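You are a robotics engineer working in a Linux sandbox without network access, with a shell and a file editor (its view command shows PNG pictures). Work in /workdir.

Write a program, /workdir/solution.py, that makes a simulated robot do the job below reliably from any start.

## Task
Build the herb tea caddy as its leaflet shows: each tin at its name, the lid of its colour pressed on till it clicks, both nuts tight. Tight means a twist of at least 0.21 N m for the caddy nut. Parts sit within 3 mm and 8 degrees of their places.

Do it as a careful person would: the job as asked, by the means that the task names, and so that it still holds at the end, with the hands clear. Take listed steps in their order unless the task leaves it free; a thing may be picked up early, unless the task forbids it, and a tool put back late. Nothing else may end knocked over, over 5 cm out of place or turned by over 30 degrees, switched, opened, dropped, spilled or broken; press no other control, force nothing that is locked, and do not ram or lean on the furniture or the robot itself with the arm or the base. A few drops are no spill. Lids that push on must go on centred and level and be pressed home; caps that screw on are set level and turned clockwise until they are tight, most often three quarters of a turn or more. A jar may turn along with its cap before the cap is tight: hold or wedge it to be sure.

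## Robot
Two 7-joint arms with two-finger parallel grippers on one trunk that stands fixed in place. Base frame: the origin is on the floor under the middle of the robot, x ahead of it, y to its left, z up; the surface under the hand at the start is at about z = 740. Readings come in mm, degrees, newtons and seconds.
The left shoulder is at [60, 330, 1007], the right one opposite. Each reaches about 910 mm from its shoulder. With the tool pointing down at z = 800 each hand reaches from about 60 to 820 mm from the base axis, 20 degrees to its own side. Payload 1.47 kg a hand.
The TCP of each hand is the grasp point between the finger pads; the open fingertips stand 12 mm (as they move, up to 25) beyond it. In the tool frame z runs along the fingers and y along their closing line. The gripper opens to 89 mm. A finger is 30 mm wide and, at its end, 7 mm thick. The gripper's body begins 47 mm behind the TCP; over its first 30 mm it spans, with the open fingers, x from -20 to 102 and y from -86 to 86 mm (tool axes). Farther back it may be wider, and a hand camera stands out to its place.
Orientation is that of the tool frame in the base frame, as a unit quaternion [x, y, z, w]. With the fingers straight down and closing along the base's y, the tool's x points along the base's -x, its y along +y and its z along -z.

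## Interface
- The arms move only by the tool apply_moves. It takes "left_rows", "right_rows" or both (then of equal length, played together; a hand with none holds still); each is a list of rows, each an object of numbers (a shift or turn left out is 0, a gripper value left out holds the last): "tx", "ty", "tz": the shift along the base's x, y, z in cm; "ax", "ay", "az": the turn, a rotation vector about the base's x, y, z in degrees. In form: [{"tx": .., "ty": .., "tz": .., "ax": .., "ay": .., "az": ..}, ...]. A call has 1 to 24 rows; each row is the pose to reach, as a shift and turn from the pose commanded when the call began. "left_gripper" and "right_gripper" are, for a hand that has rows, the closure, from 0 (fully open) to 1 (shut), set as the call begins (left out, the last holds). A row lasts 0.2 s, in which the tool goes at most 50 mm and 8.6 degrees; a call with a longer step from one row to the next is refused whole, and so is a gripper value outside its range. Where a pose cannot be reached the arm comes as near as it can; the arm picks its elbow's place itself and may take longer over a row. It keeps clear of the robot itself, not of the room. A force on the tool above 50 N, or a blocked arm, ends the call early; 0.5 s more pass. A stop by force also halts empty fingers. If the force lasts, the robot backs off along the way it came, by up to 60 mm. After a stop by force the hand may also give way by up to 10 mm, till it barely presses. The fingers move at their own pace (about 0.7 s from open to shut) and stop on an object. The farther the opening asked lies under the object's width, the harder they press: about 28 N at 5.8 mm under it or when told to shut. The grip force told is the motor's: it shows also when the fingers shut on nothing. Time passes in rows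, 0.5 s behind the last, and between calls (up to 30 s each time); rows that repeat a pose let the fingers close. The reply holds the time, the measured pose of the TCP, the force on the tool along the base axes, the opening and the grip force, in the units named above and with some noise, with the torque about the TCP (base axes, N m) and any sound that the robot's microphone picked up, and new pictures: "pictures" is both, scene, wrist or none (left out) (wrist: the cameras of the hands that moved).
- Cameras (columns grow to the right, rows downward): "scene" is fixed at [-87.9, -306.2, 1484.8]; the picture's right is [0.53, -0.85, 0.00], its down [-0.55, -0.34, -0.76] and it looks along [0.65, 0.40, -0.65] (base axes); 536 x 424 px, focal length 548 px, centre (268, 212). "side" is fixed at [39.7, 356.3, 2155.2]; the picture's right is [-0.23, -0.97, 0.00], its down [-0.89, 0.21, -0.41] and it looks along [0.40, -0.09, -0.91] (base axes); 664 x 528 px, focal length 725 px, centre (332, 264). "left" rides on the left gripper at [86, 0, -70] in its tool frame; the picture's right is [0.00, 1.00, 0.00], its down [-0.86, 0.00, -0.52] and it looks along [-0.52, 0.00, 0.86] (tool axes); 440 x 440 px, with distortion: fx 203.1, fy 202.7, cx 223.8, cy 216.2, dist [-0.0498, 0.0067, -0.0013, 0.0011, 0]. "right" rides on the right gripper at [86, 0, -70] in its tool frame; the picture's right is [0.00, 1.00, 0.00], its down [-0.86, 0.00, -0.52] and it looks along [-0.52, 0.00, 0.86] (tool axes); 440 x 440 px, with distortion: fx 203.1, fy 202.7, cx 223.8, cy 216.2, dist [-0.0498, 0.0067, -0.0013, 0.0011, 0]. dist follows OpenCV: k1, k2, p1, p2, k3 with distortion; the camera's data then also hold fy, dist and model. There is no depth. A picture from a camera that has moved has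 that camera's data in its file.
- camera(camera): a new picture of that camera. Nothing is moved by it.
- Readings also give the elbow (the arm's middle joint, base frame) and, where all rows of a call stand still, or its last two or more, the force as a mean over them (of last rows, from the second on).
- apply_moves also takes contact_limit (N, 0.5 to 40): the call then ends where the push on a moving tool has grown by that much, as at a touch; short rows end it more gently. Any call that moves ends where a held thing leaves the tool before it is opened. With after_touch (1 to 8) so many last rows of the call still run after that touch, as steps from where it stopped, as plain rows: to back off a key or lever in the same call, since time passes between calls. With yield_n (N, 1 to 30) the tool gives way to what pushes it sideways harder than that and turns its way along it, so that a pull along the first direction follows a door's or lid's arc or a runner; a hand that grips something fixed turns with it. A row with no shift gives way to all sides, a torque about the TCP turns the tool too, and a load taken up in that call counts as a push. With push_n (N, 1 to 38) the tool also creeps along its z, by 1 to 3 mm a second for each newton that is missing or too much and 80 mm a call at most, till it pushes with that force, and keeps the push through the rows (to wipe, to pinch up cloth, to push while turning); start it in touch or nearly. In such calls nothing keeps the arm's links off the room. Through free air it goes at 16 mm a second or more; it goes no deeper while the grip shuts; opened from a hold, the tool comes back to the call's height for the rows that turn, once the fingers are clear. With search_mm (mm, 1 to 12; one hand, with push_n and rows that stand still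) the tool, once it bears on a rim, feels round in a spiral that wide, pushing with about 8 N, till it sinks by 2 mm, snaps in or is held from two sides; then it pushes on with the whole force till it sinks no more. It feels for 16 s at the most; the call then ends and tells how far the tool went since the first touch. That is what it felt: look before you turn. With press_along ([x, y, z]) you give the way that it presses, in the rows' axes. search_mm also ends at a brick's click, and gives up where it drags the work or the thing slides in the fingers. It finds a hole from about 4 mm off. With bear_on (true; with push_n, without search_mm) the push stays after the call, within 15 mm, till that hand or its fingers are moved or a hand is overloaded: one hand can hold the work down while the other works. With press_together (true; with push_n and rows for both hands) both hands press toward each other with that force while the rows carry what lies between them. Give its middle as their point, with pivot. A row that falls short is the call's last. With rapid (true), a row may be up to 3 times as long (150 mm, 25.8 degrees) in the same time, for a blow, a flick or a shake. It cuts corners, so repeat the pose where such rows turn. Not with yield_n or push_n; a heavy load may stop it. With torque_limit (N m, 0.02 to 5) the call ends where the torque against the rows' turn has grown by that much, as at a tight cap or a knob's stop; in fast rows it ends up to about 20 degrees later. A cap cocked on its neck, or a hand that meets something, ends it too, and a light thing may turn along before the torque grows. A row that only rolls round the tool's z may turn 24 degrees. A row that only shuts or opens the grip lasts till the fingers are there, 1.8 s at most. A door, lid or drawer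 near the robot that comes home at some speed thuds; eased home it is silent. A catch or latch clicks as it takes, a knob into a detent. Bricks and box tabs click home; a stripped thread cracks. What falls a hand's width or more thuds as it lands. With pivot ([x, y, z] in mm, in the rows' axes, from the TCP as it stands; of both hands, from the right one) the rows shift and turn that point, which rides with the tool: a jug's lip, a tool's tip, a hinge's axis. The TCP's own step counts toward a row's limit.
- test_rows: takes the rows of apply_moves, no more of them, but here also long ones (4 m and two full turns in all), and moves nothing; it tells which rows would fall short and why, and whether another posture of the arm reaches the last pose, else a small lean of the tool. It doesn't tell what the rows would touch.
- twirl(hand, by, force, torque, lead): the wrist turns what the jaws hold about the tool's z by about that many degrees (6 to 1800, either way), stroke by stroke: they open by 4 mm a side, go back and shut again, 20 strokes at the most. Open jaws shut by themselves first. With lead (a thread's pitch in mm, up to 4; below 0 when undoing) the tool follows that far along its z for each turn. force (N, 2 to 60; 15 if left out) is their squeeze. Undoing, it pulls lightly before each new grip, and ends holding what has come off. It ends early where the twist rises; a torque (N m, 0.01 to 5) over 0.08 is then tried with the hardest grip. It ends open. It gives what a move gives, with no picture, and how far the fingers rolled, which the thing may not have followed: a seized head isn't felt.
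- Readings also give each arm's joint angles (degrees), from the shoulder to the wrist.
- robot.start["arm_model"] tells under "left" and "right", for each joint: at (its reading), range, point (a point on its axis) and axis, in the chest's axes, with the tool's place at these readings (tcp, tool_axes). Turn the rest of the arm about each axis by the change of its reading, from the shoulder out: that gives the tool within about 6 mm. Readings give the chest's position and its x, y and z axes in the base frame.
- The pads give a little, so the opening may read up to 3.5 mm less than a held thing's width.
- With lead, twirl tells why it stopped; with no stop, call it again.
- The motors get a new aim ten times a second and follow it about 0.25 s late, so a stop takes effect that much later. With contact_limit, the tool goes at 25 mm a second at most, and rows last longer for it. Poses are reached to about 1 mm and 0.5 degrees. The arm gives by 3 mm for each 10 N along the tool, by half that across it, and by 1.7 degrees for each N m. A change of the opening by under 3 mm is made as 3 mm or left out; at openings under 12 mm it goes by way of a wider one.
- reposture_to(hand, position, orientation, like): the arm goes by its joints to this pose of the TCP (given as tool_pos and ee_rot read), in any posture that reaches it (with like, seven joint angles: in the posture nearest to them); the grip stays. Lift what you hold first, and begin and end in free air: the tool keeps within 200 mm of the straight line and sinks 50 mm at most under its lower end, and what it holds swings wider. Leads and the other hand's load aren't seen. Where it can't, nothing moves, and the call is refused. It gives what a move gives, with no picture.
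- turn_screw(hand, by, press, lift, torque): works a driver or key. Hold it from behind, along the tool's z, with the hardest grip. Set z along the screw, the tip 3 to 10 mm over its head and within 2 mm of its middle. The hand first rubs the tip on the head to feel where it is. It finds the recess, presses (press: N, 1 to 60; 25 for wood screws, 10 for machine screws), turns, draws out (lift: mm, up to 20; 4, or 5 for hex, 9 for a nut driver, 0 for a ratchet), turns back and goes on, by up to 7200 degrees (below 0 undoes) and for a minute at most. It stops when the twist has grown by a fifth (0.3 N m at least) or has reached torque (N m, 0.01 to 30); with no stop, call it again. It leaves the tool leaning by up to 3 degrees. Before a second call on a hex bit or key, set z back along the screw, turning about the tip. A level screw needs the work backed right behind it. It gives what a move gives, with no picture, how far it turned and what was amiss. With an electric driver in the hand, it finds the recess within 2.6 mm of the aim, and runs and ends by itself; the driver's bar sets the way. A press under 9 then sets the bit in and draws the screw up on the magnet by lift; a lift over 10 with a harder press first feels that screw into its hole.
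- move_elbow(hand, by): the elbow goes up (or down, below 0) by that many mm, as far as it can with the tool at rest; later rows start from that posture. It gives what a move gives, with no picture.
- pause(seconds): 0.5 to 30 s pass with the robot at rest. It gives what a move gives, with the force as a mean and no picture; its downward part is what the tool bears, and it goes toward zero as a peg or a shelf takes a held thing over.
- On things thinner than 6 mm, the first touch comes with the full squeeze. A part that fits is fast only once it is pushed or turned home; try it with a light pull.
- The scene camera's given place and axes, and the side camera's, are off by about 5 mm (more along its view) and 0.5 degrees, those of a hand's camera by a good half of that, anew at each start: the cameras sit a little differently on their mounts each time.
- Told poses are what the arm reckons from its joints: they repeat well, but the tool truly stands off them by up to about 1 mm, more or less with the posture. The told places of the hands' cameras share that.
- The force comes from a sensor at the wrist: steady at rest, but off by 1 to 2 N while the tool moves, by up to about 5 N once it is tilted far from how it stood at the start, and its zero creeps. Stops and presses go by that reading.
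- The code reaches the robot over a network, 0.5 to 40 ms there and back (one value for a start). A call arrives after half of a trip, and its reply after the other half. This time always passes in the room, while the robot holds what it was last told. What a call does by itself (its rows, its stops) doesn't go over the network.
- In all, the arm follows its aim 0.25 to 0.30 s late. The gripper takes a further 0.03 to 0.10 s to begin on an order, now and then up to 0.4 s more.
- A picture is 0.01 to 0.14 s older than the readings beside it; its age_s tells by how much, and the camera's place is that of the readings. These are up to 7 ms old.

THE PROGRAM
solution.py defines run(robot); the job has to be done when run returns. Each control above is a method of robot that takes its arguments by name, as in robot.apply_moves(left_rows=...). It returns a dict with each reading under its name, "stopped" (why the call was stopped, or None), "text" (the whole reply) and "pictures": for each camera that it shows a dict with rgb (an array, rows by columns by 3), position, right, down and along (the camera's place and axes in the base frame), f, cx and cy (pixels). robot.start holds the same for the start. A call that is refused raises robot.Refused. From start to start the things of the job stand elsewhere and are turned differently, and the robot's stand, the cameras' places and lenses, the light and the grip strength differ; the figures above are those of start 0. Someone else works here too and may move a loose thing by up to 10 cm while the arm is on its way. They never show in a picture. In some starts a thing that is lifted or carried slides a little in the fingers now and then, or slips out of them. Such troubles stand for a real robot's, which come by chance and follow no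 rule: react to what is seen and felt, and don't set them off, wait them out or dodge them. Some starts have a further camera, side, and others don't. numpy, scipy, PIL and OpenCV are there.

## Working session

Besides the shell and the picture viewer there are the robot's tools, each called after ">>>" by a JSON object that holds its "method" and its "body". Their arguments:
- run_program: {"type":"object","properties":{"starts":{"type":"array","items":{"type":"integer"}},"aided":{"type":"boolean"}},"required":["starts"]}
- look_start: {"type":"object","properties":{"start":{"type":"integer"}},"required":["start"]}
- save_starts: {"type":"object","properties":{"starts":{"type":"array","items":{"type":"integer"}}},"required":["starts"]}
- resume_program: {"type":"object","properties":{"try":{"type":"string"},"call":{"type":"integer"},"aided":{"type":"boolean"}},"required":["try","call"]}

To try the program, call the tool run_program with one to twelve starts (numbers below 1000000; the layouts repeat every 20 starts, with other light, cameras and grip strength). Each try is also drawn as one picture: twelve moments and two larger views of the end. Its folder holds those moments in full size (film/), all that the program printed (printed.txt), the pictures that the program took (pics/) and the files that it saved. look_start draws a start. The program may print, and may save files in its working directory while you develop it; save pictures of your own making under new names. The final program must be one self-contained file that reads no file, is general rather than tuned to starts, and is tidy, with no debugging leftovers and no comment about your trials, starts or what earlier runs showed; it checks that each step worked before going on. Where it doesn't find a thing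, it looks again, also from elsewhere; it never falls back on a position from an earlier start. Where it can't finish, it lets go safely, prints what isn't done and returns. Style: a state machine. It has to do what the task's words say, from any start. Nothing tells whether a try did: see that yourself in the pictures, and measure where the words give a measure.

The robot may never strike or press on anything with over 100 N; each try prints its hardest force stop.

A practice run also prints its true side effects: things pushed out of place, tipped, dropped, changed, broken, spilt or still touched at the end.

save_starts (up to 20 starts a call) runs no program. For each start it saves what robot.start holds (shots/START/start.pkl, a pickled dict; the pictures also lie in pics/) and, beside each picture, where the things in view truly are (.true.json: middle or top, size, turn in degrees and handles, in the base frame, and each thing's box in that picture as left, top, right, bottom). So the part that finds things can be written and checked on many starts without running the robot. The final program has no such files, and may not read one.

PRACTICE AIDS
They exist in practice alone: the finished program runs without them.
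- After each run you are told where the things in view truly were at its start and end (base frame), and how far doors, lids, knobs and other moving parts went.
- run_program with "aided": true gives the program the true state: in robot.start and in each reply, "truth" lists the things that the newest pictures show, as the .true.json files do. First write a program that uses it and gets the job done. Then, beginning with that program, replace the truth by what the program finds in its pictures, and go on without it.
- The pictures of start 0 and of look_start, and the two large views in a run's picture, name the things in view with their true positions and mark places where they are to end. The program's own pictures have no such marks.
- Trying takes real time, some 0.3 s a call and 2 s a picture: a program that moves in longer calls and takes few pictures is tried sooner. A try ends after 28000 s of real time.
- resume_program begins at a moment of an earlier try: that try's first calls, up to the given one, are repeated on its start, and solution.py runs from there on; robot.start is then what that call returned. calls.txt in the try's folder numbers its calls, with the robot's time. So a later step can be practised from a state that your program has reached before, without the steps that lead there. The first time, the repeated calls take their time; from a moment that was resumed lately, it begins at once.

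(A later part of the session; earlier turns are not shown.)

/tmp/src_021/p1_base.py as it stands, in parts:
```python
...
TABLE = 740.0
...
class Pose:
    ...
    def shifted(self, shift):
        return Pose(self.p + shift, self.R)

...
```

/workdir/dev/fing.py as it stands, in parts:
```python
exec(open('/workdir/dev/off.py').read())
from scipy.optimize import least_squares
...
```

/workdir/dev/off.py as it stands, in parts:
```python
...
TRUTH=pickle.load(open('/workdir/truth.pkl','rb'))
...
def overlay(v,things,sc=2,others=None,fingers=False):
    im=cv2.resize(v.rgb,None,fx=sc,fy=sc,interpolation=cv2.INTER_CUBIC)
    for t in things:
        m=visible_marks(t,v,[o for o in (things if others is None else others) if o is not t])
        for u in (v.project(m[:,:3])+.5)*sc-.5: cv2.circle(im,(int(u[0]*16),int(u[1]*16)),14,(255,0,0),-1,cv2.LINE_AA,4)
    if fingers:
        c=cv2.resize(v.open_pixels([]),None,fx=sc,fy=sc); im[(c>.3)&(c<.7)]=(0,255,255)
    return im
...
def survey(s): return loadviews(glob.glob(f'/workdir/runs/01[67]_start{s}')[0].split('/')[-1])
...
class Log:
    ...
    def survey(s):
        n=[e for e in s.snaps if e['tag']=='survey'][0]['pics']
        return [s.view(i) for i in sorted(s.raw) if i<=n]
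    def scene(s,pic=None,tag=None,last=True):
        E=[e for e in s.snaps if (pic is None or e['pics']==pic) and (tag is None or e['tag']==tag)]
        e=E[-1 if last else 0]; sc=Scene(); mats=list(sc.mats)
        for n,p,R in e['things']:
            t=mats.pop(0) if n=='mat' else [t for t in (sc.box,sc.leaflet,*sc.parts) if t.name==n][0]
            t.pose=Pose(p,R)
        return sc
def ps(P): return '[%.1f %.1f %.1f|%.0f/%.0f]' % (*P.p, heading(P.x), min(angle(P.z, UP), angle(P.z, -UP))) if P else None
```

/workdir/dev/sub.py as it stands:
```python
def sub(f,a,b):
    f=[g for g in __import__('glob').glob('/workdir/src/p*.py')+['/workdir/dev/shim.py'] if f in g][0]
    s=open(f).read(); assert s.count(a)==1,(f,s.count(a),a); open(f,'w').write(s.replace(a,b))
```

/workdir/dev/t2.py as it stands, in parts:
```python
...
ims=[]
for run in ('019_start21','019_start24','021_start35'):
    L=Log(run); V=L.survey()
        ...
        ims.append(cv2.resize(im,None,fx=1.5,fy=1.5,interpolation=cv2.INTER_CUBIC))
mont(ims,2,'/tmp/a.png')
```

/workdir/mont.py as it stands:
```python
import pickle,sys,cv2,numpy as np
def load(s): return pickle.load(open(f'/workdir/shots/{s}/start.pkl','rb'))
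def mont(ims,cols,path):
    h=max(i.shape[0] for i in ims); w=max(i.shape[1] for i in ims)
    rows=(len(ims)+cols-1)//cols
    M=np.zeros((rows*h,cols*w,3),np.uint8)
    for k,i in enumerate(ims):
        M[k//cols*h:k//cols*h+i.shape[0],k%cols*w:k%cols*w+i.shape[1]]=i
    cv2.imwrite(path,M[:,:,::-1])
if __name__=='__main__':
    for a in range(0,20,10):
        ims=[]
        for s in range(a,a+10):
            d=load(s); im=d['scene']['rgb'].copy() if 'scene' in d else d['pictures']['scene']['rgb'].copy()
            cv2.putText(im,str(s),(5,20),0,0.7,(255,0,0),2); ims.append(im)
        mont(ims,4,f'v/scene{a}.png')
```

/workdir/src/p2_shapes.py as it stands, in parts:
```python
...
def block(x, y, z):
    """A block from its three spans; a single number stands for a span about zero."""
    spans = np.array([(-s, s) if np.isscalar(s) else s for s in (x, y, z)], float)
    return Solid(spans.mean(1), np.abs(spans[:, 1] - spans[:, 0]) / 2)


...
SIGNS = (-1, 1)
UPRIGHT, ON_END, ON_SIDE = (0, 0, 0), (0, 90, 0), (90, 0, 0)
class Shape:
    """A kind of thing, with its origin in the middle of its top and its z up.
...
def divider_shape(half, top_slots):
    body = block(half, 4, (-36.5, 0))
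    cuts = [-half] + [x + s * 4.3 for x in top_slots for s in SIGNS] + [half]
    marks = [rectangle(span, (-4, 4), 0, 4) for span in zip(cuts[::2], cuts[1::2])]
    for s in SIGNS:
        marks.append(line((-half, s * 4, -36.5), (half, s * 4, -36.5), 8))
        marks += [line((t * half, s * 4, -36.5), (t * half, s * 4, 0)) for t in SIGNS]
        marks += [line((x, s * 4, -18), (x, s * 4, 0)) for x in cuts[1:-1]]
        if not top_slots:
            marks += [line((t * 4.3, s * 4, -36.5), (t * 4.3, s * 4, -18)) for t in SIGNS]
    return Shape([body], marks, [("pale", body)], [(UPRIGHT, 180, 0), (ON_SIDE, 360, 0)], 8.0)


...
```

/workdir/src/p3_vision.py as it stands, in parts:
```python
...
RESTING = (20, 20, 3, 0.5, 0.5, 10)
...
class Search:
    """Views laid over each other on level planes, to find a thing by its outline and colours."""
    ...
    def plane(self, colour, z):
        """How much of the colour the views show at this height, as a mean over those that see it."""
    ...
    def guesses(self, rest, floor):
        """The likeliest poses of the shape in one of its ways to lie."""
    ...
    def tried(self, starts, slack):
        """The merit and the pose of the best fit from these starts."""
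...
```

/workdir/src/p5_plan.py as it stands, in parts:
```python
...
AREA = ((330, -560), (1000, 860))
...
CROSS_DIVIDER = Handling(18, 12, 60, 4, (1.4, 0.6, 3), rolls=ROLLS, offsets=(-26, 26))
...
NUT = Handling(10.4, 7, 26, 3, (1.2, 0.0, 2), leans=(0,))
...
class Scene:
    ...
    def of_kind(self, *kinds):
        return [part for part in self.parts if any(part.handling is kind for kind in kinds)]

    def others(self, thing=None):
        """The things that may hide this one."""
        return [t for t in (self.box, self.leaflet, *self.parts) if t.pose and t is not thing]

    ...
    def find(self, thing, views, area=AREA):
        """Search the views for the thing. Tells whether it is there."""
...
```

```bash
cd /workdir && export OMP_NUM_THREADS=1 OPENBLAS_NUM_THREADS=1; cat > /tmp/t.py <<'E'
exec(open('/workdir/dev/off.py').read())
ims=[]
for run in ('019_start21','019_start25'):
    L=Log(run); V=L.survey(); sc=L.scene(tag='survey',last=False)
    print([ (q['name'],q['centre'],q['yaw']) for q in TRUTH[L.start%20] if 'div' in q['name']])
    for t in sc.of_kind(CROSS_DIVIDER,NUT)+sc.mats: t.pose=None
    for t in sc.parts[1:3]:
        S=Search(t,V,sc.others(t),*AREA)
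        for g in S.guesses(t.shape.rests[0],TABLE+6):
            m,p=S.tried([g]+[g.shifted(g.x*s*9) for s in SIGNS],RESTING); print(t.name,ps(g),round(m,2),ps(p))
        sc.find(t,V); print('->',ps(t.pose))
    im=np.dstack([S.plane('pale',764)]*3); im=cv2.resize((im*255).astype(np.uint8),None,fx=3,fy=3); ims.append(im[900:1340,:440])
    ims+=[overlay(V[i],sc.parts[:3],1) for i in (5,6,7)]
mont(ims,4,'/tmp/a.png')
E
python /tmp/t.py
```

```text
[('long divider', [537.0, 510.0, 767.0], -88.0), ('cross divider', [615.0, 585.0, 767.0], -88.0), ('cross divider', [620.0, 441.0, 767.0], -88.0)]
first cross divider [627.0 433.0 782.5|86/0] 0.39 [624.8 440.6 783.8|87/0]
first cross divider [609.0 592.0 782.5|86/0] 0.38 [611.5 586.0 782.0|87/0]
first cross divider [618.0 511.0 782.5|77/0] 0.28 [618.3 500.8 784.5|82/0]
-> [619.9 440.9 785.1|92/0]
second cross divider [621.0 577.0 782.5|86/0] 0.58 [615.4 559.4 785.6|92/0]
second cross divider [609.0 436.0 782.5|94/0] 0.19 [613.8 425.5 780.7|92/0]
second cross divider [618.0 520.0 782.5|77/0] 0.26 [618.0 530.2 779.0|85/0]
-> [615.4 559.4 785.6|92/0]
[('long divider', [533.0, 510.0, 767.0], -90.0), ('cross divider', [613.0, 581.0, 767.0], -90.0), ('cross divider', [612.0, 437.0, 767.0], -90.0)]
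first cross divider [618.0 589.0 782.5|94/0] 0.83 [613.4 581.9 785.7|90/0]
first cross divider [618.0 427.0 782.5|86/0] 0.75 [612.5 437.8 786.2|90/0]
first cross divider [615.0 502.0 782.5|103/0] 0.31 [616.7 513.1 784.3|95/0]
-> [613.4 581.9 785.7|90/0]
second cross divider [618.0 442.0 782.5|94/0] 0.35 [615.6 437.3 783.7|94/0]
second cross divider [612.0 496.0 782.5|103/0] 0.44 [613.3 501.4 783.9|91/0]
second cross divider [603.0 583.0 782.5|86/0] 0.0 None
-> [612.9 496.4 786.0|90/0]
```

View /tmp/a.png

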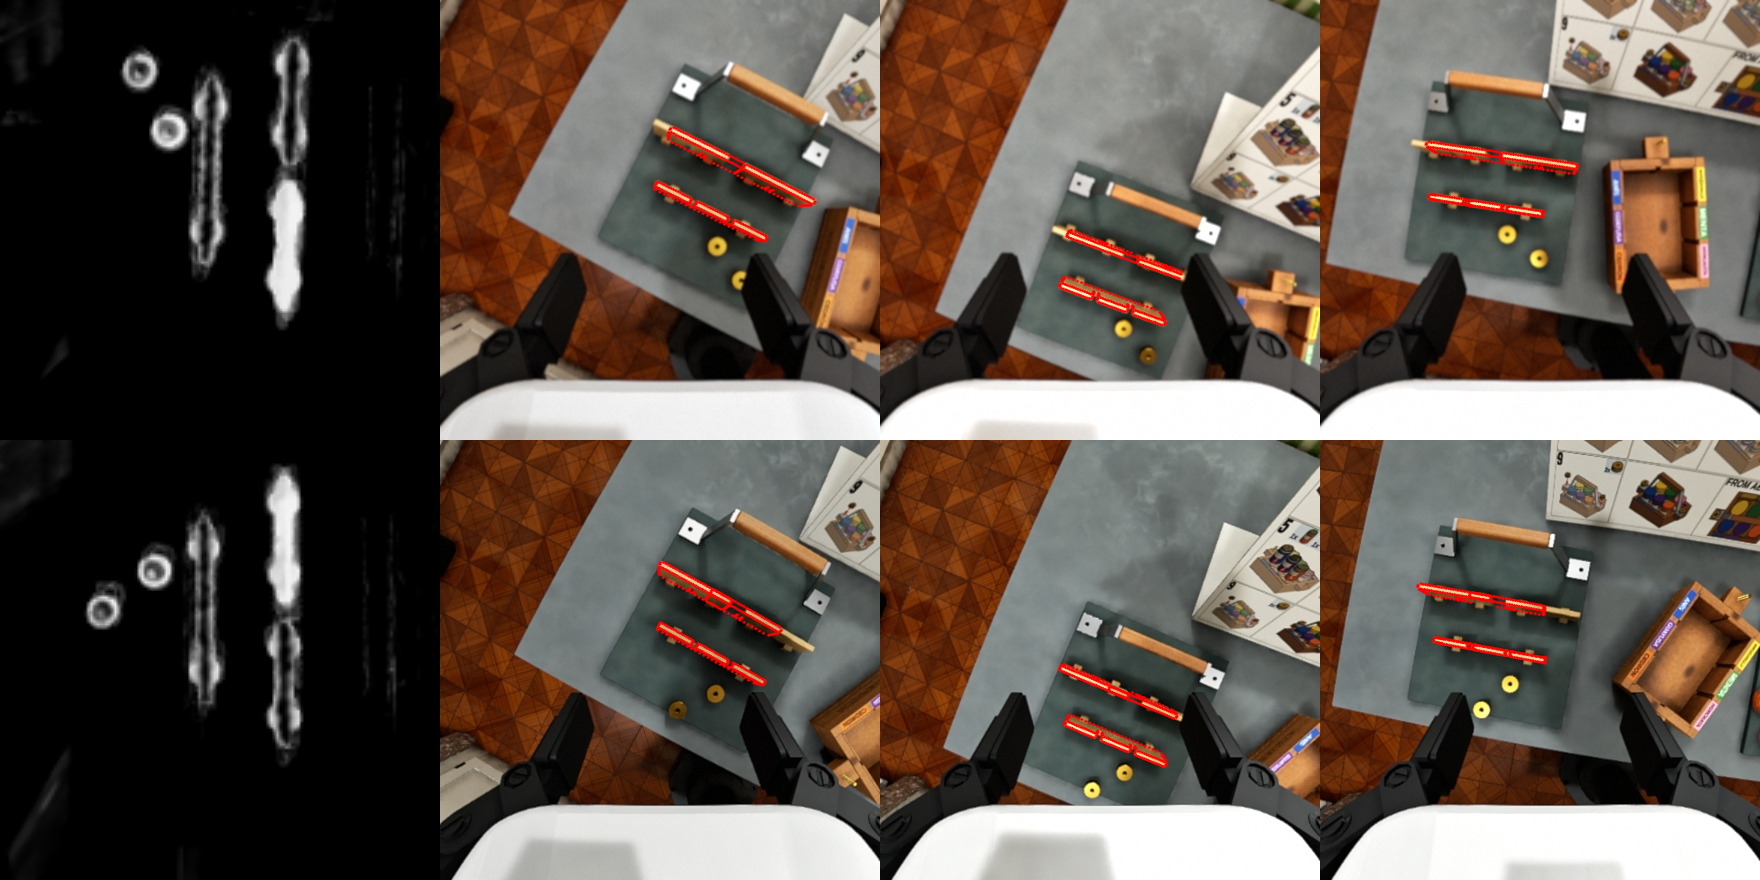

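```bash
cd /workdir && export OMP_NUM_THREADS=1 OPENBLAS_NUM_THREADS=1; cat > /tmp/e.py <<'E'
exec(open('/workdir/dev/sub.py').read())
sub('p2','''    return Shape([body], marks, [("pale", body)], [(UPRIGHT, 180, 0), (ON_SIDE, 360, 0)], 8.0)''','''    paint = [("pale", block(half, 4, (-2, 0))), ("pale", body)]
    return Shape([body], marks, paint, [(UPRIGHT, 180, 0), (ON_SIDE, 360, 0)], 8.0)''')
E
python /tmp/e.py; python /tmp/t.py
```

```text
[('long divider', [537.0, 510.0, 767.0], -88.0), ('cross divider', [615.0, 585.0, 767.0], -88.0), ('cross divider', [620.0, 441.0, 767.0], -88.0)]
first cross divider [618.0 586.0 782.5|94/0] 0.81 [614.6 584.7 785.1|92/0]
first cross divider [624.0 442.0 782.5|94/0] 0.79 [620.0 440.9 785.0|92/0]
first cross divider [624.0 400.0 782.5|86/0] 0.34 [622.6 389.8 784.2|93/0]
-> [614.6 584.7 785.1|92/0]
second cross divider [624.0 442.0 782.5|94/0] 0.79 [620.0 440.9 785.0|92/0]
second cross divider [624.0 400.0 782.5|86/0] 0.34 [622.6 389.8 784.2|93/0]
second cross divider [606.0 580.0 782.5|94/0] 0.0 None
-> [620.0 440.9 785.0|92/0]
[('long divider', [533.0, 510.0, 767.0], -90.0), ('cross divider', [613.0, 581.0, 767.0], -90.0), ('cross divider', [612.0, 437.0, 767.0], -90.0)]
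first cross divider [615.0 583.0 782.5|94/0] 0.84 [613.4 582.0 785.8|90/0]
first cross divider [615.0 442.0 782.5|94/0] 0.78 [612.5 437.9 786.2|90/0]
first cross divider [615.0 400.0 782.5|86/0] 0.35 [612.4 411.0 786.1|90/0]
-> [613.4 582.0 785.8|90/0]
second cross divider [615.0 442.0 782.5|94/0] 0.78 [612.5 437.9 786.2|90/0]
second cross divider [615.0 400.0 782.5|86/0] 0.35 [612.4 411.0 786.1|90/0]
-> [612.5 437.9 786.2|90/0]
```

>>> {"method": "run_program", "body": {"starts": [40,42,44,45,46,49,51,53,54,57], "aided": true}}

```text
start 40: the simulator could not run this start; take another

start 42: the program ran to its end; ended at 2092 s after 993 calls; force stops 0; side effects: none; picture: runs/022_start42/film.png
truly, at the start (base frame, mm): herb caddy box middle [630.0, 116.0, 774.0], turned 15.0 degrees; long divider middle [590.0, 410.0, 767.0], turned -90.0 degrees; cross divider middle [670.0, 482.0, 767.0], turned -90.0 degrees; cross divider middle [670.0, 338.0, 767.0], turned -90.0 degrees; chamomile tin middle [779.0, -295.0, 779.0], turned 134.0 degrees; mint tin middle [816.0, -189.0, 774.0], turned -44.0 degrees; horchata tin middle [755.0, -118.0, 779.0], turned -90.0 degrees; aniseed tin middle [693.0, -305.0, 779.0], turned 36.0 degrees; guayusa tin middle [682.0, -225.0, 779.0], turned -144.0 degrees; verbena tin middle [673.0, -118.0, 779.0], turned -90.0 degrees; caddy handle middle [789.0, 494.0, 781.0], turned -48.0 degrees; yellow tin lid middle [468.0, -331.0, 752.0], turned 1.0 degrees; green tin lid middle [515.0, -200.0, 756.0], turned -90.0 degrees; pink tin lid middle [515.0, -118.0, 756.0], turned -90.0 degrees; blue tin lid middle [582.0, -336.0, 754.0], turned 85.0 degrees; purple tin lid middle [593.0, -200.0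, 756.0], turned -90.0 degrees
truly, at the end (base frame, mm): herb caddy box middle [660.0, 117.0, 774.0], turned 18.0 degrees; long divider middle [660.0, 117.0, 770.0], turned -162.0 degrees; cross divider middle [688.0, 127.0, 770.0], turned 108.0 degrees; cross divider middle [512.0, 213.0, 758.0], turned 112.0 degrees; chamomile tin middle [592.0, 130.0, 782.0], turned 159.0 degrees; mint tin middle [653.0, 145.0, 782.0], turned 65.0 degrees; horchata tin middle [705.0, 162.0, 782.0], turned -26.0 degrees; aniseed tin middle [611.0, 72.0, 782.0], turned -9.0 degrees; guayusa tin middle [671.0, 91.0, 782.0], turned 137.0 degrees; verbena tin middle [725.0, 107.0, 782.0], turned -136.0 degrees; caddy handle middle [656.0, 127.0, 831.0], turned 13.0 degrees; yellow tin lid middle [592.0, 130.0, 811.0], turned 76.0 degrees; green tin lid middle [653.0, 145.0, 811.0], turned -93.0 degrees; pink tin lid middle [705.0, 162.0, 811.0], turned -58.0 degrees; blue tin lid middle [611.0, 72.0, 811.0], turned 116.0 degrees; purple tin lid middle [671.0, 91.0, 811.0], turned -95.0 degrees
                                                                                                                                                                                                                                                                                                                                                                                                                                                                                                                                                                                                                                                                                                                                                                                                                                                                                                                                                                                                                                                                                                                                                                      
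SUMMARY calls 993 pics 229 clock 2092 cpu 246 searches 2; skipped ['second cross divider', 'first nut', 'second nut']; miss ['long divider/aim', 'long divider/aim', 'long divider/aim', 'cross divider/aim', 'cross divider/aim', 'cross divider/aim', 'green tin/set_down', 'green tin/verify', 'yellow tin/verify', 'purple tin/verify', 'blue tin/verify', 'green tin/aim', 'yellow lid/set_down', 'yellow tin/aim', 'purple tin/aim', 'blue tin/aim']; not done []; troubles ['long divider/insert: it does not go in', 'second cross divider/insert: it does not go in', 'second cross divider/insert: it does not go in', 'second cross divider/set_aside: there is no room to set it down', 'second cross divider/set_aside: there is no room to set it down', 'second cross divider/set_aside: there is no room to set it down', 'first nut/pick: the first nut left the fingers', 'first nut/tighten: it does not get tight', 'first nut/aim: the first nut left the fingers', 'first nut/pick: it is not between the fingers', 'first nut/fetch_box: the fingers met something at the box', 'second nut/fetch_box: the fingers met something at the box', 'second nut/fetch_box: the fingers met something at the box', 'second nut/fetch_box: the fingers met something at the box', 'second nut/fetch_box: the fingers met something at the box', 'second nut/fetch_box: the fingers met something at the box']

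start 44: the simulator could not run this start; take another

start 45: the program ran to its end; ended at 2033 s after 928 calls; force stops 0; side effects: none; picture: runs/022_start45/film.png
truly, at the start (base frame, mm): herb caddy box middle [575.0, 186.0, 774.0], turned 153.0 degrees; long divider middle [533.0, 510.0, 767.0], turned -90.0 degrees; cross divider middle [613.0, 581.0, 767.0], turned -90.0 degrees; cross divider middle [612.0, 437.0, 767.0], turned -90.0 degrees; chamomile tin middle [786.0, -178.0, 763.0], turned -84.0 degrees; mint tin middle [737.0, -103.0, 779.0], turned -134.0 degrees; horchata tin middle [705.0, -18.0, 779.0], turned -90.0 degrees; aniseed tin middle [623.0, -213.0, 779.0], turned -91.0 degrees; guayusa tin middle [623.0, -100.0, 779.0], turned -90.0 degrees; verbena tin middle [638.0, -5.0, 779.0], turned -60.0 degrees; caddy handle middle [698.0, 509.0, 790.0], turned -90.0 degrees; yellow tin lid middle [425.0, -243.0, 752.0], turned -64.0 degrees; green tin lid middle [465.0, -100.0, 756.0], turned -90.0 degrees; pink tin lid middle [465.0, -18.0, 756.0], turned -90.0 degrees; blue tin lid middle [553.0, -218.0, 756.0], turned -104.0 degrees; purple tin lid middle [543.0, -100.0, 756.0], turned -90.0 degrees
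truly, at the end (base frame, mm): herb caddy box middle [576.0, 187.0, 774.0], turned 153.0 degrees; long divider middle [576.0, 187.0, 770.0], turned 154.0 degrees; cross divider middle [549.0, 200.0, 770.0], turned -116.0 degrees; cross divider middle [603.0, 173.0, 770.0], turned -117.0 degrees; chamomile tin middle [617.0, 133.0, 782.0], turned -142.0 degrees; mint tin middle [560.0, 158.0, 782.0], turned -102.0 degrees; horchata tin middle [508.0, 186.0, 782.0], turned -43.0 degrees; aniseed tin middle [641.0, 188.0, 782.0], turned -13.0 degrees; guayusa tin middle [587.0, 215.0, 782.0], turned -88.0 degrees; verbena tin middle [533.0, 239.0, 782.0], turned 36.0 degrees; caddy handle middle [577.0, 186.0, 831.0], turned 153.0 degrees; yellow tin lid middle [617.0, 133.0, 811.0], turned 32.0 degrees; green tin lid middle [560.0, 158.0, 811.0], turned -102.0 degrees; pink tin lid middle [508.0, 186.0, 811.0], turned -158.0 degrees; blue tin lid middle [641.0, 188.0, 811.0], turned -56.0 degrees; purple tin lid middle [587.0, 215.0, 811.0], turned -56.0 degrees
                                                                                                                                                                                                                                                                                                                                                                                                                                                                                                                                                                                                                                                                                                                                                                                                                                                                                                                                                                                                                                                                                                                                                                                                                                                                                                                                                                      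                                                                                                                                                                                                                                                                                                                                                                                                                                                                                                                                                                         
SUMMARY calls 928 pics 176 clock 2034 cpu 250 searches 0; skipped None; miss ['green tin/verify', 'blue tin/verify', 'pink tin/aim', 'green tin/aim', 'purple tin/aim', 'blue tin/aim']; not done []; troubles ['green lid/centre: the fingers met something on the way down', 'green lid/centre: the fingers met something on the way down', 'green lid/centre: the fingers met something on the way down', 'purple lid/centre: the fingers met something on the way down', 'purple lid/centre: the fingers met something on the way down', 'purple lid/centre: the fingers met something on the way down', 'first nut/insert: it does not go in']

start 46: the simulator could not run this start; take another

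start 49: the simulator could not run this start; take another

start 51: the simulator could not run this start; take another

start 53: the program ran to its end; ended at 2021 s after 977 calls; force stops 0; side effects: none; picture: runs/022_start53/film.png
truly, at the start (base frame, mm): herb caddy box middle [635.0, 193.0, 774.0], turned 12.0 degrees; long divider middle [585.0, 519.0, 767.0], turned -88.0 degrees; cross divider middle [663.0, 593.0, 767.0], turned -88.0 degrees; cross divider middle [668.0, 449.0, 767.0], turned -88.0 degrees; chamomile tin middle [785.0, -194.0, 779.0], turned 102.0 degrees; mint tin middle [767.0, -75.0, 779.0], turned 26.0 degrees; horchata tin middle [760.0, 12.0, 779.0], turned 142.0 degrees; aniseed tin middle [673.0, -182.0, 779.0], turned -90.0 degrees; guayusa tin middle [673.0, -100.0, 779.0], turned -90.0 degrees; verbena tin middle [673.0, -18.0, 779.0], turned -90.0 degrees; caddy handle middle [781.0, 591.0, 786.0], turned -49.0 degrees; yellow tin lid middle [548.0, -208.0, 756.0], turned 46.0 degrees; green tin lid middle [515.0, -100.0, 756.0], turned -90.0 degrees; pink tin lid middle [515.0, -18.0, 756.0], turned -90.0 degrees; blue tin lid middle [631.0, -260.0, 747.0], turned 178.0 degrees; purple tin lid middle [593.0, -100.0, 756.0], turned -90.0 degrees
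truly, at the end (base frame, mm): herb caddy box middle [618.0, 204.0, 774.0], turned 12.0 degrees; long divider middle [618.0, 204.0, 770.0], turned -168.0 degrees; cross divider middle [647.0, 211.0, 770.0], turned 102.0 degrees; cross divider middle [588.0, 198.0, 770.0], turned 102.0 degrees; chamomile tin middle [554.0, 221.0, 782.0], turned 166.0 degrees; mint tin middle [612.0, 234.0, 782.0], turned 62.0 degrees; horchata tin middle [670.0, 246.0, 782.0], turned 169.0 degrees; aniseed tin middle [563.0, 165.0, 782.0], turned -16.0 degrees; guayusa tin middle [625.0, 175.0, 782.0], turned -33.0 degrees; verbena tin middle [682.0, 188.0, 782.0], turned -141.0 degrees; caddy handle middle [617.0, 203.0, 831.0], turned 12.0 degrees; yellow tin lid middle [554.0, 221.0, 811.0], turned 163.0 degrees; green tin lid middle [612.0, 234.0, 811.0], turned -49.0 degrees; pink tin lid middle [670.0, 246.0, 811.0], turned -123.0 degrees; blue tin lid middle [563.0, 165.0, 811.0], turned -170.0 degrees; purple tin lid middle [625.0, 175.0, 811.0], turned 43.0 degrees
                                                                                                                                                                                                                                                                                                                                                                                                                                                                                                                                                                                                                                                                                                                                                                                                                                                                                                                                                                                                                                                                                                                                                                                                                                                                                                                                                                          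                                                                                                                                                                                                                                                                                                                                                                                                                                                                                                                                                                                                                                                       
SUMMARY calls 977 pics 192 clock 2021 cpu 222 searches 0; skipped None; miss ['green tin/pick', 'green tin/set_down', 'purple tin/set_down', 'purple tin/locate', 'purple tin/verify', 'purple tin/pick', 'blue tin/verify', 'green tin/aim', 'purple tin/aim', 'blue tin/aim']; not done []; troubles ['purple tin/centre: the fingers met something on the way down', 'blue lid/centre: the fingers met something on the way down', 'blue lid/centre: the fingers met something on the way down', 'blue lid/centre: the fingers met something on the way down']

start 54: the program ran to its end; ended at 2379 s after 1096 calls; force stops 0; side effects: none; picture: runs/022_start54/film.png
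truly, at the start (base frame, mm): herb caddy box middle [518.0, 206.0, 774.0], turned 93.0 degrees; long divider middle [540.0, 510.0, 767.0], turned -90.0 degrees; cross divider middle [620.0, 582.0, 767.0], turned -90.0 degrees; cross divider middle [620.0, 438.0, 767.0], turned -90.0 degrees; chamomile tin middle [860.0, -133.0, 770.0], turned 57.0 degrees; mint tin middle [780.0, -124.0, 770.0], turned -165.0 degrees; horchata tin middle [705.0, -18.0, 779.0], turned -90.0 degrees; aniseed tin middle [636.0, -275.0, 763.0], turned -180.0 degrees; guayusa tin middle [623.0, -100.0, 779.0], turned -90.0 degrees; verbena tin middle [623.0, -18.0, 779.0], turned -90.0 degrees; caddy handle middle [705.0, 510.0, 790.0], turned -90.0 degrees; yellow tin lid middle [491.0, -250.0, 752.0], turned -6.0 degrees; green tin lid middle [465.0, -100.0, 756.0], turned -90.0 degrees; pink tin lid middle [462.0, 3.0, 756.0], turned 175.0 degrees; blue tin lid middle [588.0, -170.0, 756.0], turned 174.0 degrees; purple tin lid middle [543.0, -100.0, 756.0], turned -90.0 degrees
truly, at the end (base frame, mm): herb caddy box middle [519.0, 212.0, 774.0], turned 94.0 degrees; long divider middle [701.0, 229.0, 758.0], turned 93.0 degrees; cross divider middle [657.0, 76.0, 758.0], turned -177.0 degrees; cross divider middle [517.0, 242.0, 770.0], turned -176.0 degrees; chamomile tin middle [497.0, 151.0, 782.0], turned 78.0 degrees; mint tin middle [490.0, 210.0, 782.0], turned 173.0 degrees; horchata tin middle [484.0, 271.0, 782.0], turned -101.0 degrees; aniseed tin middle [554.0, 157.0, 782.0], turned -85.0 degrees; guayusa tin middle [544.0, 217.0, 782.0], turned -11.0 degrees; verbena tin middle [538.0, 274.0, 782.0], turned -94.0 degrees; caddy handle middle [518.0, 211.0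, 831.0], turned 94.0 degrees; yellow tin lid middle [497.0, 151.0, 811.0], turned -16.0 degrees; green tin lid middle [490.0, 210.0, 811.0], turned -116.0 degrees; pink tin lid middle [484.0, 271.0, 811.0], turned -136.0 degrees; blue tin lid middle [554.0, 157.0, 811.0], turned -134.0 degrees; purple tin lid middle [544.0, 217.0, 811.0], turned -24.0 degrees
                                                                                                                                                                                                                                                                                                                                                                                                                                                                                                                                                                                                                                                                                                                                                                                                                                                                                                                                                                                                                                                                                                                                                                                                                                                                                                                                         
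SUMMARY calls 1096 pics 187 clock 2379 cpu 233 searches 1; skipped ['long divider', 'second cross divider']; miss ['cross divider/aim', 'cross divider/aim', 'green tin/verify', 'green tin/verify', 'yellow tin/locate', 'yellow tin/set_down', 'orange tin/verify', 'purple tin/verify', 'blue tin/set_down', 'blue tin/verify', 'blue tin/verify', 'green tin/aim', 'yellow lid/set_down', 'yellow tin/aim', 'yellow tin/aim', 'purple tin/aim', 'blue tin/aim']; not done []; troubles ['long divider/insert: it does not go in', 'long divider/insert: it does not go in', 'long divider/insert: it does not go in', 'long divider/insert: it does not go in', 'long divider/insert: it does not go in', 'second cross divider/insert: it does not go in', 'second cross divider/insert: it does not go in', 'second cross divider/insert: it does not go in', 'second cross divider/insert: it does not go in', 'second cross divider/insert: it does not go in', 'blue tin/pick: the blue tin left the fingers', 'yellow lid/verify: it sits off its place', 'yellow lid/pick: the fingers met something on the way down', 'orange lid/insert: it does not go in', 'second nut/insert: it does not go in', 'second nut/insert: it does not go in']

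start 57: the program ran to its end; ended at 2120 s after 990 calls; force stops 0; side effects: none; picture: runs/022_start57/film.png
truly, at the start (base frame, mm): herb caddy box middle [521.0, 200.0, 774.0], turned -124.0 degrees; long divider middle [540.0, 510.0, 767.0], turned -90.0 degrees; cross divider middle [620.0, 582.0, 767.0], turned -90.0 degrees; cross divider middle [620.0, 438.0, 767.0], turned -90.0 degrees; chamomile tin middle [736.0, -187.0, 779.0], turned -25.0 degrees; mint tin middle [730.0, -77.0, 779.0], turned -99.0 degrees; horchata tin middle [713.0, 13.0, 779.0], turned 156.0 degrees; aniseed tin middle [633.0, -169.0, 779.0], turned 46.0 degrees; guayusa tin middle [610.0, -83.0, 779.0], turned 165.0 degrees; verbena tin middle [623.0, -18.0, 779.0], turned -90.0 degrees; caddy handle middle [697.0, 593.0, 786.0], turned 73.0 degrees; yellow tin lid middle [423.0, -256.0, 747.0], turned -5.0 degrees; green tin lid middle [465.0, -100.0, 756.0], turned -90.0 degrees; pink tin lid middle [471.0, -6.0, 756.0], turned 110.0 degrees; blue tin lid middle [538.0, -241.0, 753.0], turned -18.0 degrees; purple tin lid middle [543.0, -100.0, 756.0], turned -90.0 degrees
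truly, at the end (base frame, mm): herb caddy box middle [509.0, 203.0, 774.0], turned -122.0 degrees; long divider middle [509.0, 203.0, 770.0], turned -122.0 degrees; cross divider middle [711.0, 329.0, 758.0], turned 146.0 degrees; cross divider middle [526.0, 229.0, 770.0], turned 148.0 degrees; chamomile tin middle [564.0, 238.0, 782.0], turned 68.0 degrees; mint tin middle [533.0, 189.0, 782.0], turned -1.0 degrees; horchata tin middle [503.0, 141.0, 782.0], turned 155.0 degrees; aniseed tin middle [514.0, 271.0, 782.0], turned 103.0 degrees; guayusa tin middle [483.0, 223.0, 782.0], turned -152.0 degrees; verbena tin middle [454.0, 176.0, 782.0], turned -59.0 degrees; caddy handle middle [510.0, 204.0, 831.0], turned 58.0 degrees; yellow tin lid middle [564.0, 238.0, 811.0], turned 142.0 degrees; green tin lid middle [533.0, 189.0, 811.0], turned -107.0 degrees; pink tin lid middle [503.0, 141.0, 811.0], turned 43.0 degrees; blue tin lid middle [514.0, 271.0, 811.0], turned 21.0 degrees; purple tin lid middle [483.0, 223.0, 811.0], turned 12.0 degrees
                                                                                                                                                                                                                                                                                                                                                                                                                                                                                                                                                                                                                                                                                                                                                                                                                                                                                                                                                                                                                                                                                                                                                                                                                                                                                                                                                                            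                                                                                                                                                                                                                                                                                                                                    
SUMMARY calls 990 pics 170 clock 2120 cpu 219 searches 1; skipped ['first cross divider']; miss ['cross divider/aim', 'cross divider/aim', 'cross divider/aim', 'cross divider/aim', 'cross divider/aim', 'cross divider/locate', 'yellow tin/verify', 'orange tin/aim', 'purple tin/verify', 'blue tin/set_down', 'blue tin/verify', 'green tin/aim', 'yellow tin/aim', 'purple tin/aim', 'purple tin/aim', 'blue tin/aim']; not done []; troubles ['first cross divider/insert: it does not go in', 'first cross divider/insert: it does not go in', 'first cross divider/insert: it does not go in', 'first cross divider/set_aside: there is no room to set it down', 'first cross divider/set_aside: there is no room to set it down', 'orange lid/verify: it sits off its place', 'purple lid/verify: it sits off its place', 'blue lid/aim: the blue lid left the fingers']
```

```bash
cd /workdir; cat /tmp/o1; ls runs | tail -12; grep -h TRUTH runs/022_start45/printed.txt | cut -c1-700; for s in 42 45 53 54 57; do echo == $s; grep -h '^mount' runs/022_start$s/printed.txt; done; ./lg 022_start54 'CHOOSE' 60
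```

```text
31 51s ['yellow lid d3 t-10 m0.76']
33 53s []
21 102s ['leaflet m0.10', 'mat m0.32']
22 376s ['yellow lid d2 t-5 m0.89']
23 69s ['leaflet m0.29']
24 61s ['leaflet m0.17', 'mat m0.34']
25 63s []
26 658s ['leaflet m0.28']
27 54s ['leaflet m0.23', 'mat m0.35']
28 55s ['leaflet m0.23']
29 54s ['leaflet m0.27']
30 58s ['leaflet m0.10']
34 53s ['blue tin d17 t0 m0.31']
35 49s ['yellow lid d4 t-9 m0.93', 'mat m0.34']
021_start34
021_start35
022_start40
022_start42
022_start44
022_start45
022_start46
022_start49
022_start51
022_start53
022_start54
022_start57
TRUTH [{'name': 'herb caddy box', 'centre': [575.0, 186.0, 774.0], 'size': [272.0, 148.0, 69.0], 'yaw': 153.0, 'tilt': 0, 'foot_top_z': [740.0, 809.0]}, {'name': 'long divider', 'centre': [533.0, 510.0, 767.0], 'size': [179.0, 8.0, 37.0], 'yaw': -90.0, 'tilt': 0, 'foot_top_z': [749.0, 786.0]}, {'name': 'c ['stopped', 'text', 'taken', 'truth', 'pictures']
== 42
mount left [ 0.1 -0.9 -0.5] [ 2.3 -2.3 -3.1] [-0.   0.1 -0.1]
mount right [-0.4  1.  -0.6] [1.  2.  1.6] [-0.  -0.1 -0.2]
== 45
mount left [-1.1  0.1  0.1] [ 1.1 -1.4 -3.4] [-0.  -0.1 -0.1]
mount right [ 0.7  1.2 -0.4] [3.2 1.9 4.8] [0.1 0.4 0.1]
== 53
mount left [ 0.9  0.8 -0.2] [1.3 3.2 4.7] [-0.1  0.  -0. ]
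mount right [ 0.1 -0.1 -1.5] [-2.   0.7 -0.5] [ 0.3 -0.4  0. ]
== 54
mount left [-0.6  1.1 -0.5] [ 1.5  2.2 -4.4] [-0.1  0.   0.3]
mount right [1.1 0.  0.4] [ 0.1  3.9 -3.5] [-0.2 -0.   0.1]
== 57
mount left [0.4 1.1 0. ] [-2.3  2.   3.8] [ 0.4 -0.   0.2]
mount right [ 0.4 -0.2  0.4] [ 2.3 -0.4  5.9] [ 0.4  0.1 -0.1]
CHOOSE: long divider  (t 52)
LOCATE: long divider  (t 52)
plan long divider left tool [541.1 511.2 792.6|90.0/0.4] tw249 slack203 pitch0 gap28 spot None 0.0s
#33 l n22 {gr0.68} -> [535.6 411.8 877.6|15.2/0.2] F[-0.1, -0.1, -0.3] T0.00 g28.1/0 
#34 l n12 {gr0.68} -> [540.8 511.3 862.7|90.0/0.6] F[-0.2, -0.3, -0.2] T0.00 g28.1/0 
refit long divider v15(15) ok e0.92 c0.93 d[ 0.  -0.2  0.2] r[ 0.1 -0.   0. ] -> [541.1 511.0 786.0|90.0/0.4]
true long divider d[1.  1.1 0.8] tilt0(0) yaw0.0 
PICK: long divider  (t 90)
#36 l n2  -> [540.9 511.1 862.9|89.9/0.6] F[-0.2, -0.2, -0.3] T-0.01 g28.1/0 
#37 l n18 {cl4} -> [539.7 511.8 791.9|89.8/0.5] F[-0.3, -0.2, 0.0] T-0.01 g28.1/0 
refit long divider v16(16) ok e0.82 c0.89 d[-0.  -0.1  0.1] r[ 0.1 -0.4  0. ] -> [541.0 511.0 786.1|90.1/0.2]
true long divider d[1.1 1.  0.9] tilt0(0) yaw0.1 
#39 l n2 {gr1.0} -> [539.5 511.7 791.5|89.8/0.2] F[0.1, -0.5, 0.0] T0.01 g7.9/28 
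#41 l n7  -> [538.9 512.4 862.2|89.8/0.3] F[-0.2, -0.3, -0.3] T-0.01 g7.9/28 
AIM: long divider  (t 98)
#42 l n22  -> [525.3 276.5 887.1|-45.6/0.3] F[-0.2, -0.1, -0.2] T-0.01 g7.9/28 
#43 l n9  -> [520.2 205.7 855.5|-86.5/0.3] F[-0.2, -0.1, 0.0] T0.00 g7.9/28 
refit long divider v18(1) ok e0.58 c0.67 d[-0.3 -0.1  0. ] r[0.  0.1 0. ] -> [521.1 207.2 849.8|-86.6/0.4]
true long divider d[1.2 0.2 1.5] tilt0(0) yaw0.4 
refit box v18(1) ok e0.75 c0.88 d[-0.4  0.1  0. ] r[-0.  0.  0.] -> [518.7 206.9 790.1|93.4/0.0]
true box d[0.7 0.9 1.1] yaw0.4
INSERT: long divider  (t 106)
#45 l n4  -> [520.7 206.0 843.5|-87.0/0.3] F[0.0, -0.1, -0.2] T0.00 g7.9/27 
#46 l n21 {cl4} -> [520.2 206.2 834.0|-87.0/0.5] F[-0.8, 0.0, 1.1] T0.05 g7.9/28 row 7 TOUCH
#47 l n22 {'push_n': 3} -> [519.0 205.1 832.4|-86.4/1.1] F[-3.2, -0.7, 2.0] T0.00 g7.9/28 
#48 l n17 {cl4} -> [518.7 205.2 831.3|-86.4/0.9] F[-1.4, -2.4, -0.2] T0.09 g7.9/28 row 3 TOUCH
#49 l n22 {'push_n': 3} -> [519.4 205.0 831.1|-86.5/0.5] F[-4.3, -3.2, 1.6] T0.11 g7.9/28 
#50 l n16 {cl4} -> [519.6 205.1 830.9|-86.4/0.8] F[-4.1, -1.5, 1.8] T0.05 g7.9/28 row 3 TOUCH
#51 l n22 {'push_n': 3} -> [519.6 205.7 831.0|-86.5/0.3] F[-4.3, -3.9, 0.4] T0.15 g7.9/28 
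#52 l n16 {cl4} -> [519.6 205.7 831.0|-86.4/0.3] F[-2.5, -2.5, 0.7] T0.15 g7.9/28 row 2 TOUCH
#53 l n22 {'push_n': 3} -> [519.7 205.9 830.8|-86.7/0.3] F[-4.2, -2.9, 0.9] T0.21 g7.9/28 
#54 l n16 {cl4} -> [520.0 206.0 830.9|-86.5/0.1] F[-3.8, -1.2, 1.9] T0.12 g7.9/28 row 2 TOUCH
!!TROUBLE it does not go in
long divider: it does not go in
RECOVER: long divider  (t 133)
#55 l n3  -> [521.2 206.9 872.2|-87.0/0.6] F[0.0, -0.2, -0.2] T-0.01 g7.9/28 
AIM: long divider  (t 134)
#56 l n6  -> [519.5 206.1 856.4|-86.5/0.1] F[0.0, -0.3, -0.2] T-0.01 g7.9/28 
refit long divider v19(1) ok e0.60 c0.67 d[-0.6 -0.1 -0.1] r[ 0.   0.1 -0. ] -> [520.6 208.1 850.5|-86.5/0.2]
true long divider d[0.7 1.1 2.3] tilt-2(2) yaw0.5 
refit box v19(1) ok e0.76 c0.88 d[0.6 0.7 0. ] r[-0.   0.  -0.4] -> [519.3 207.6 790.1|93.0/0.0]
true box d[1.3 1.6 1.1] yaw0.0
INSERT: long divider  (t 136)
#58 l n4  -> [520.2 205.8 843.3|-87.0/0.2] F[-0.2, -0.3, -0.1] T0.00 g7.9/28 
#59 l n21 {cl4} -> [519.9 205.9 835.0|-87.0/0.2] F[-1.0, 0.0, 0.5] T0.12 g7.9/28 row 6 TOUCH
#60 l n22 {'push_n': 3} -> [520.7 205.6 834.5|-86.6/0.5] F[-2.7, -0.4, 2.2] T0.23 g7.9/28 
#61 l n18 {cl4} -> [520.3 205.3 833.0|-86.8/0.5] F[-1.4, -0.1, 0.5] T0.12 g7.9/28 row 3 TOUCH
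#62 l n22 {'push_n': 3} -> [520.2 205.7 833.5|-86.9/0.2] F[-2.9, -1.0, 2.5] T0.25 g7.9/28 
#63 l n17 {cl4} -> [520.0 205.6 833.4|-86.9/0.3] F[-2.5, -1.8, 1.9] T0.20 g7.9/28 row 2 TOUCH
#64 l n22 {'push_n': 3} -> [520.5 205.6 833.6|-87.2/0.5] F[-2.5, -1.5, 1.5] T0.22 g7.9/28 
#65 l n17 {cl4} -> [520.4 205.5 833.5|-87.2/0.3] F[-2.5, -1.8, 1.7] T0.20 g7.9/28 row 2 TOUCH
#66 l n22 {'push_n': 3} -> [520.6 205.6 833.3|-87.1/0.3] F[-3.3, -3.1, 2.7] T0.27 g7.9/28 
#67 l n17 {cl4} -> [520.5 205.5 833.2|-87.0/0.3] F[-1.5, -2.2, 0.5] T0.10 g7.9/28 row 3 TOUCH
!!TROUBLE it does not go in
long divider: it does not go in
RECOVER: long divider  (t 163)
#68 l n2  -> [522.1 206.8 873.3|-87.0/0.3] F[-0.3, -0.3, -0.5] T-0.01 g7.9/28 
AIM: long divider  (t 164)
#69 l n6  -> [519.6 206.1 855.3|-87.1/0.2] F[-0.3, -0.4, -0.2] T-0.01 g7.9/28 
refit long divider v20(1) ok e0.51 c0.71 d[-0.  -0.1  0.2] r[ 0. -0. -0.] -> [520.6 208.5 849.4|-87.0/0.3]
```

View /workdir/runs/022_start53/film.png

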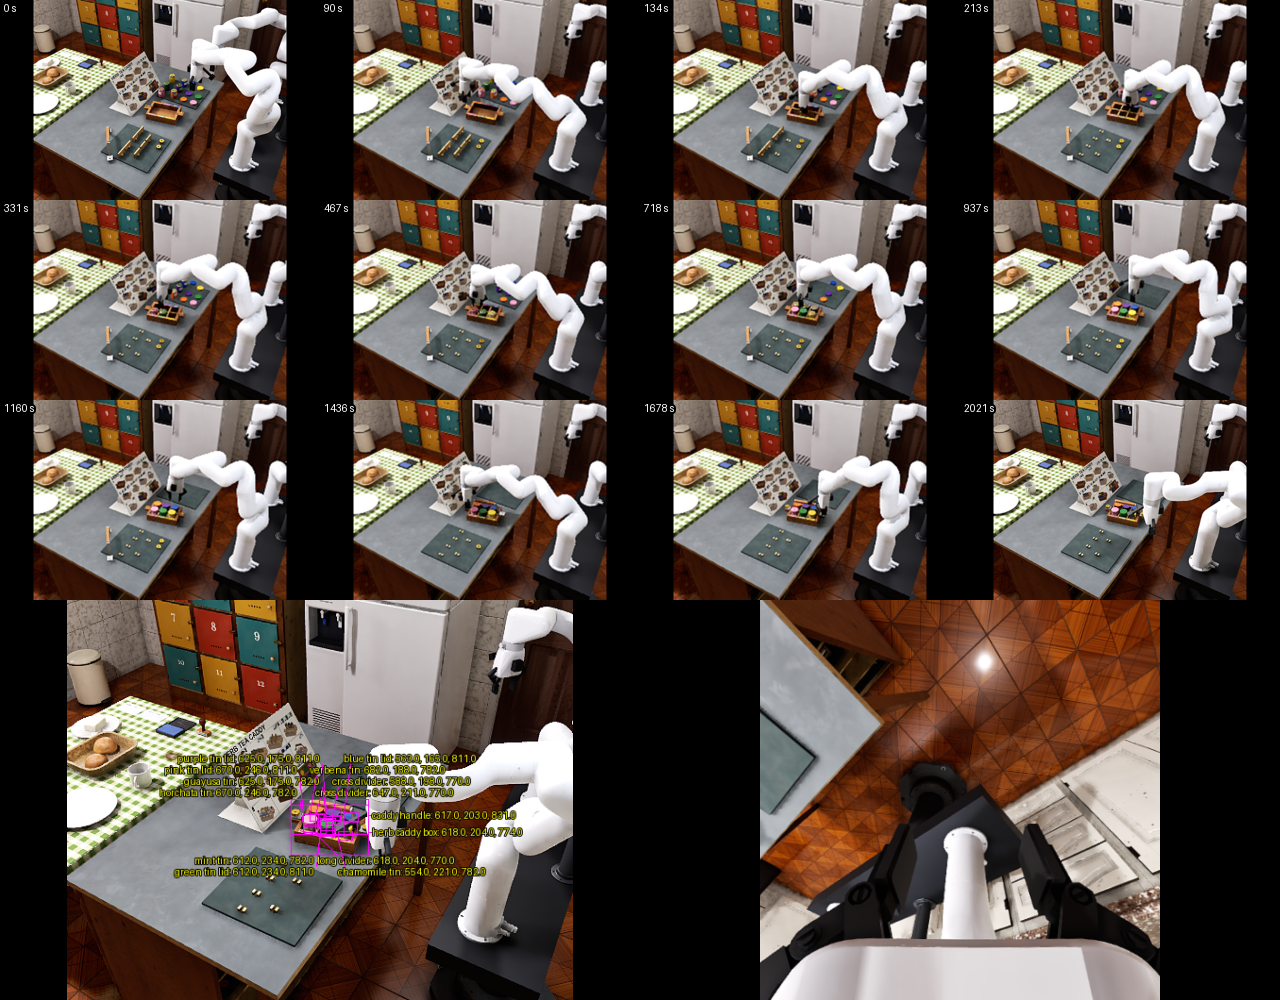

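```bash
cd /workdir && for s in 40 44 46 49 51 45; do echo $s: $(ls -la --time-style=+%H:%M runs/022_start$s | awk 'NR>3{print $6,$7,$5}'); done; free -m; nproc; dmesg 2>/dev/null | tail -3; cat /sys/fs/cgroup/memory.events /sys/fs/cgroup/memory.peak /sys/fs/cgroup/memory.max 2>/dev/null; df -h /workdir | tail -1; cat > dev/times.py <<'E'
import sys,re,glob,collections
for run in sys.argv[1:]:
    L=re.findall(r'^  ([A-Z_]+): (.*?)  \(call (\d+), pic (\d+), clock (\d+), cpu (\d+)',open(glob.glob(f'/workdir/runs/{run}*')[0]+'/printed.txt').read(),re.M)
    T=collections.defaultdict(lambda:[0,0,0,0])
    for a,b in zip(L,L[1:]):
        t=T[a[0].lower()]; t[0]+=1; t[1]+=int(b[4])-int(a[4]); t[2]+=int(b[5])-int(a[5]); t[3]+=int(b[2])-int(a[2])
    print(run,' '.join('%s×%d:%ds/c%d/#%d'%(k,*v) for k,v in T.items() if v[1]>3))
E
python dev/times.py 022_start45 022_start53 022_start57
```

```text
40: 04:38 .link 12288 04:38 pics 4096 04:38 printed.txt 19838 04:23 solution.py 89517
44: 05:44 .link 61440 05:44 pics 20480 05:44 printed.txt 148393 04:24 solution.py 89517
46: 04:38 .link 4096 04:38 pics 4096 04:38 printed.txt 15623 04:23 solution.py 89517
49: 05:44 .link 61440 05:51 log.pkl 71547826 05:43 pics 20480 05:51 printed.txt 148932 04:25 solution.py 89517
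51: 04:38 .link 4096 04:38 pics 4096 04:38 printed.txt 15918 04:24 solution.py 89517
45: 00:00 calls.txt 21637 05:59 film 4096 00:00 film.png 1576617 05:58 log.pkl 53118922 05:58 pics 16384 05:58 printed.txt 131417 04:24 solution.py 89517
               total        used        free      shared  buff/cache   available
Mem:            3984         307        3746          13         108        3676
Swap:              0           0           0
2
/dev/vda        252G  3.2G   79G   4% /
022_start45 survey×1:48s/c103/#30 locate×22:200s/c72/#65 pick×22:228s/c2/#133 aim×23:85s/c7/#46 insert×19:228s/c0/#80 release×18:62s/c0/#54 verify×21:34s/c8/#42 set_down×4:36s/c0/#24 centre×12:139s/c2/#48 press×6:90s/c0/#62 inspect×10:99s/c6/#50 recover×7:9s/c0/#7 tighten×2:763s/c50/#284
022_start53 survey×1:47s/c93/#31 fetch_box×1:47s/c0/#10 locate×25:142s/c16/#63 pick×25:257s/c8/#157 aim×25:102s/c9/#53 insert×19:180s/c0/#65 release×19:62s/c0/#57 verify×22:32s/c41/#44 set_down×6:47s/c0/#36 centre×13:167s/c2/#62 recover×4:4s/c0/#4 press×6:93s/c0/#65 inspect×10:98s/c6/#52 tighten×2:731s/c47/#275
022_start57 survey×1:45s/c90/#30 locate×24:176s/c11/#61 pick×24:254s/c8/#147 aim×28:107s/c45/#64 insert×22:300s/c0/#106 release×19:71s/c1/#57 verify×25:41s/c4/#50 recover×7:10s/c9/#7 give_up×1:15s/c0/#5 set_down×3:26s/c1/#18 centre×6:74s/c0/#36 press×6:92s/c0/#65 search×1:13s/c1/#6 tighten×2:884s/c49/#335
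```

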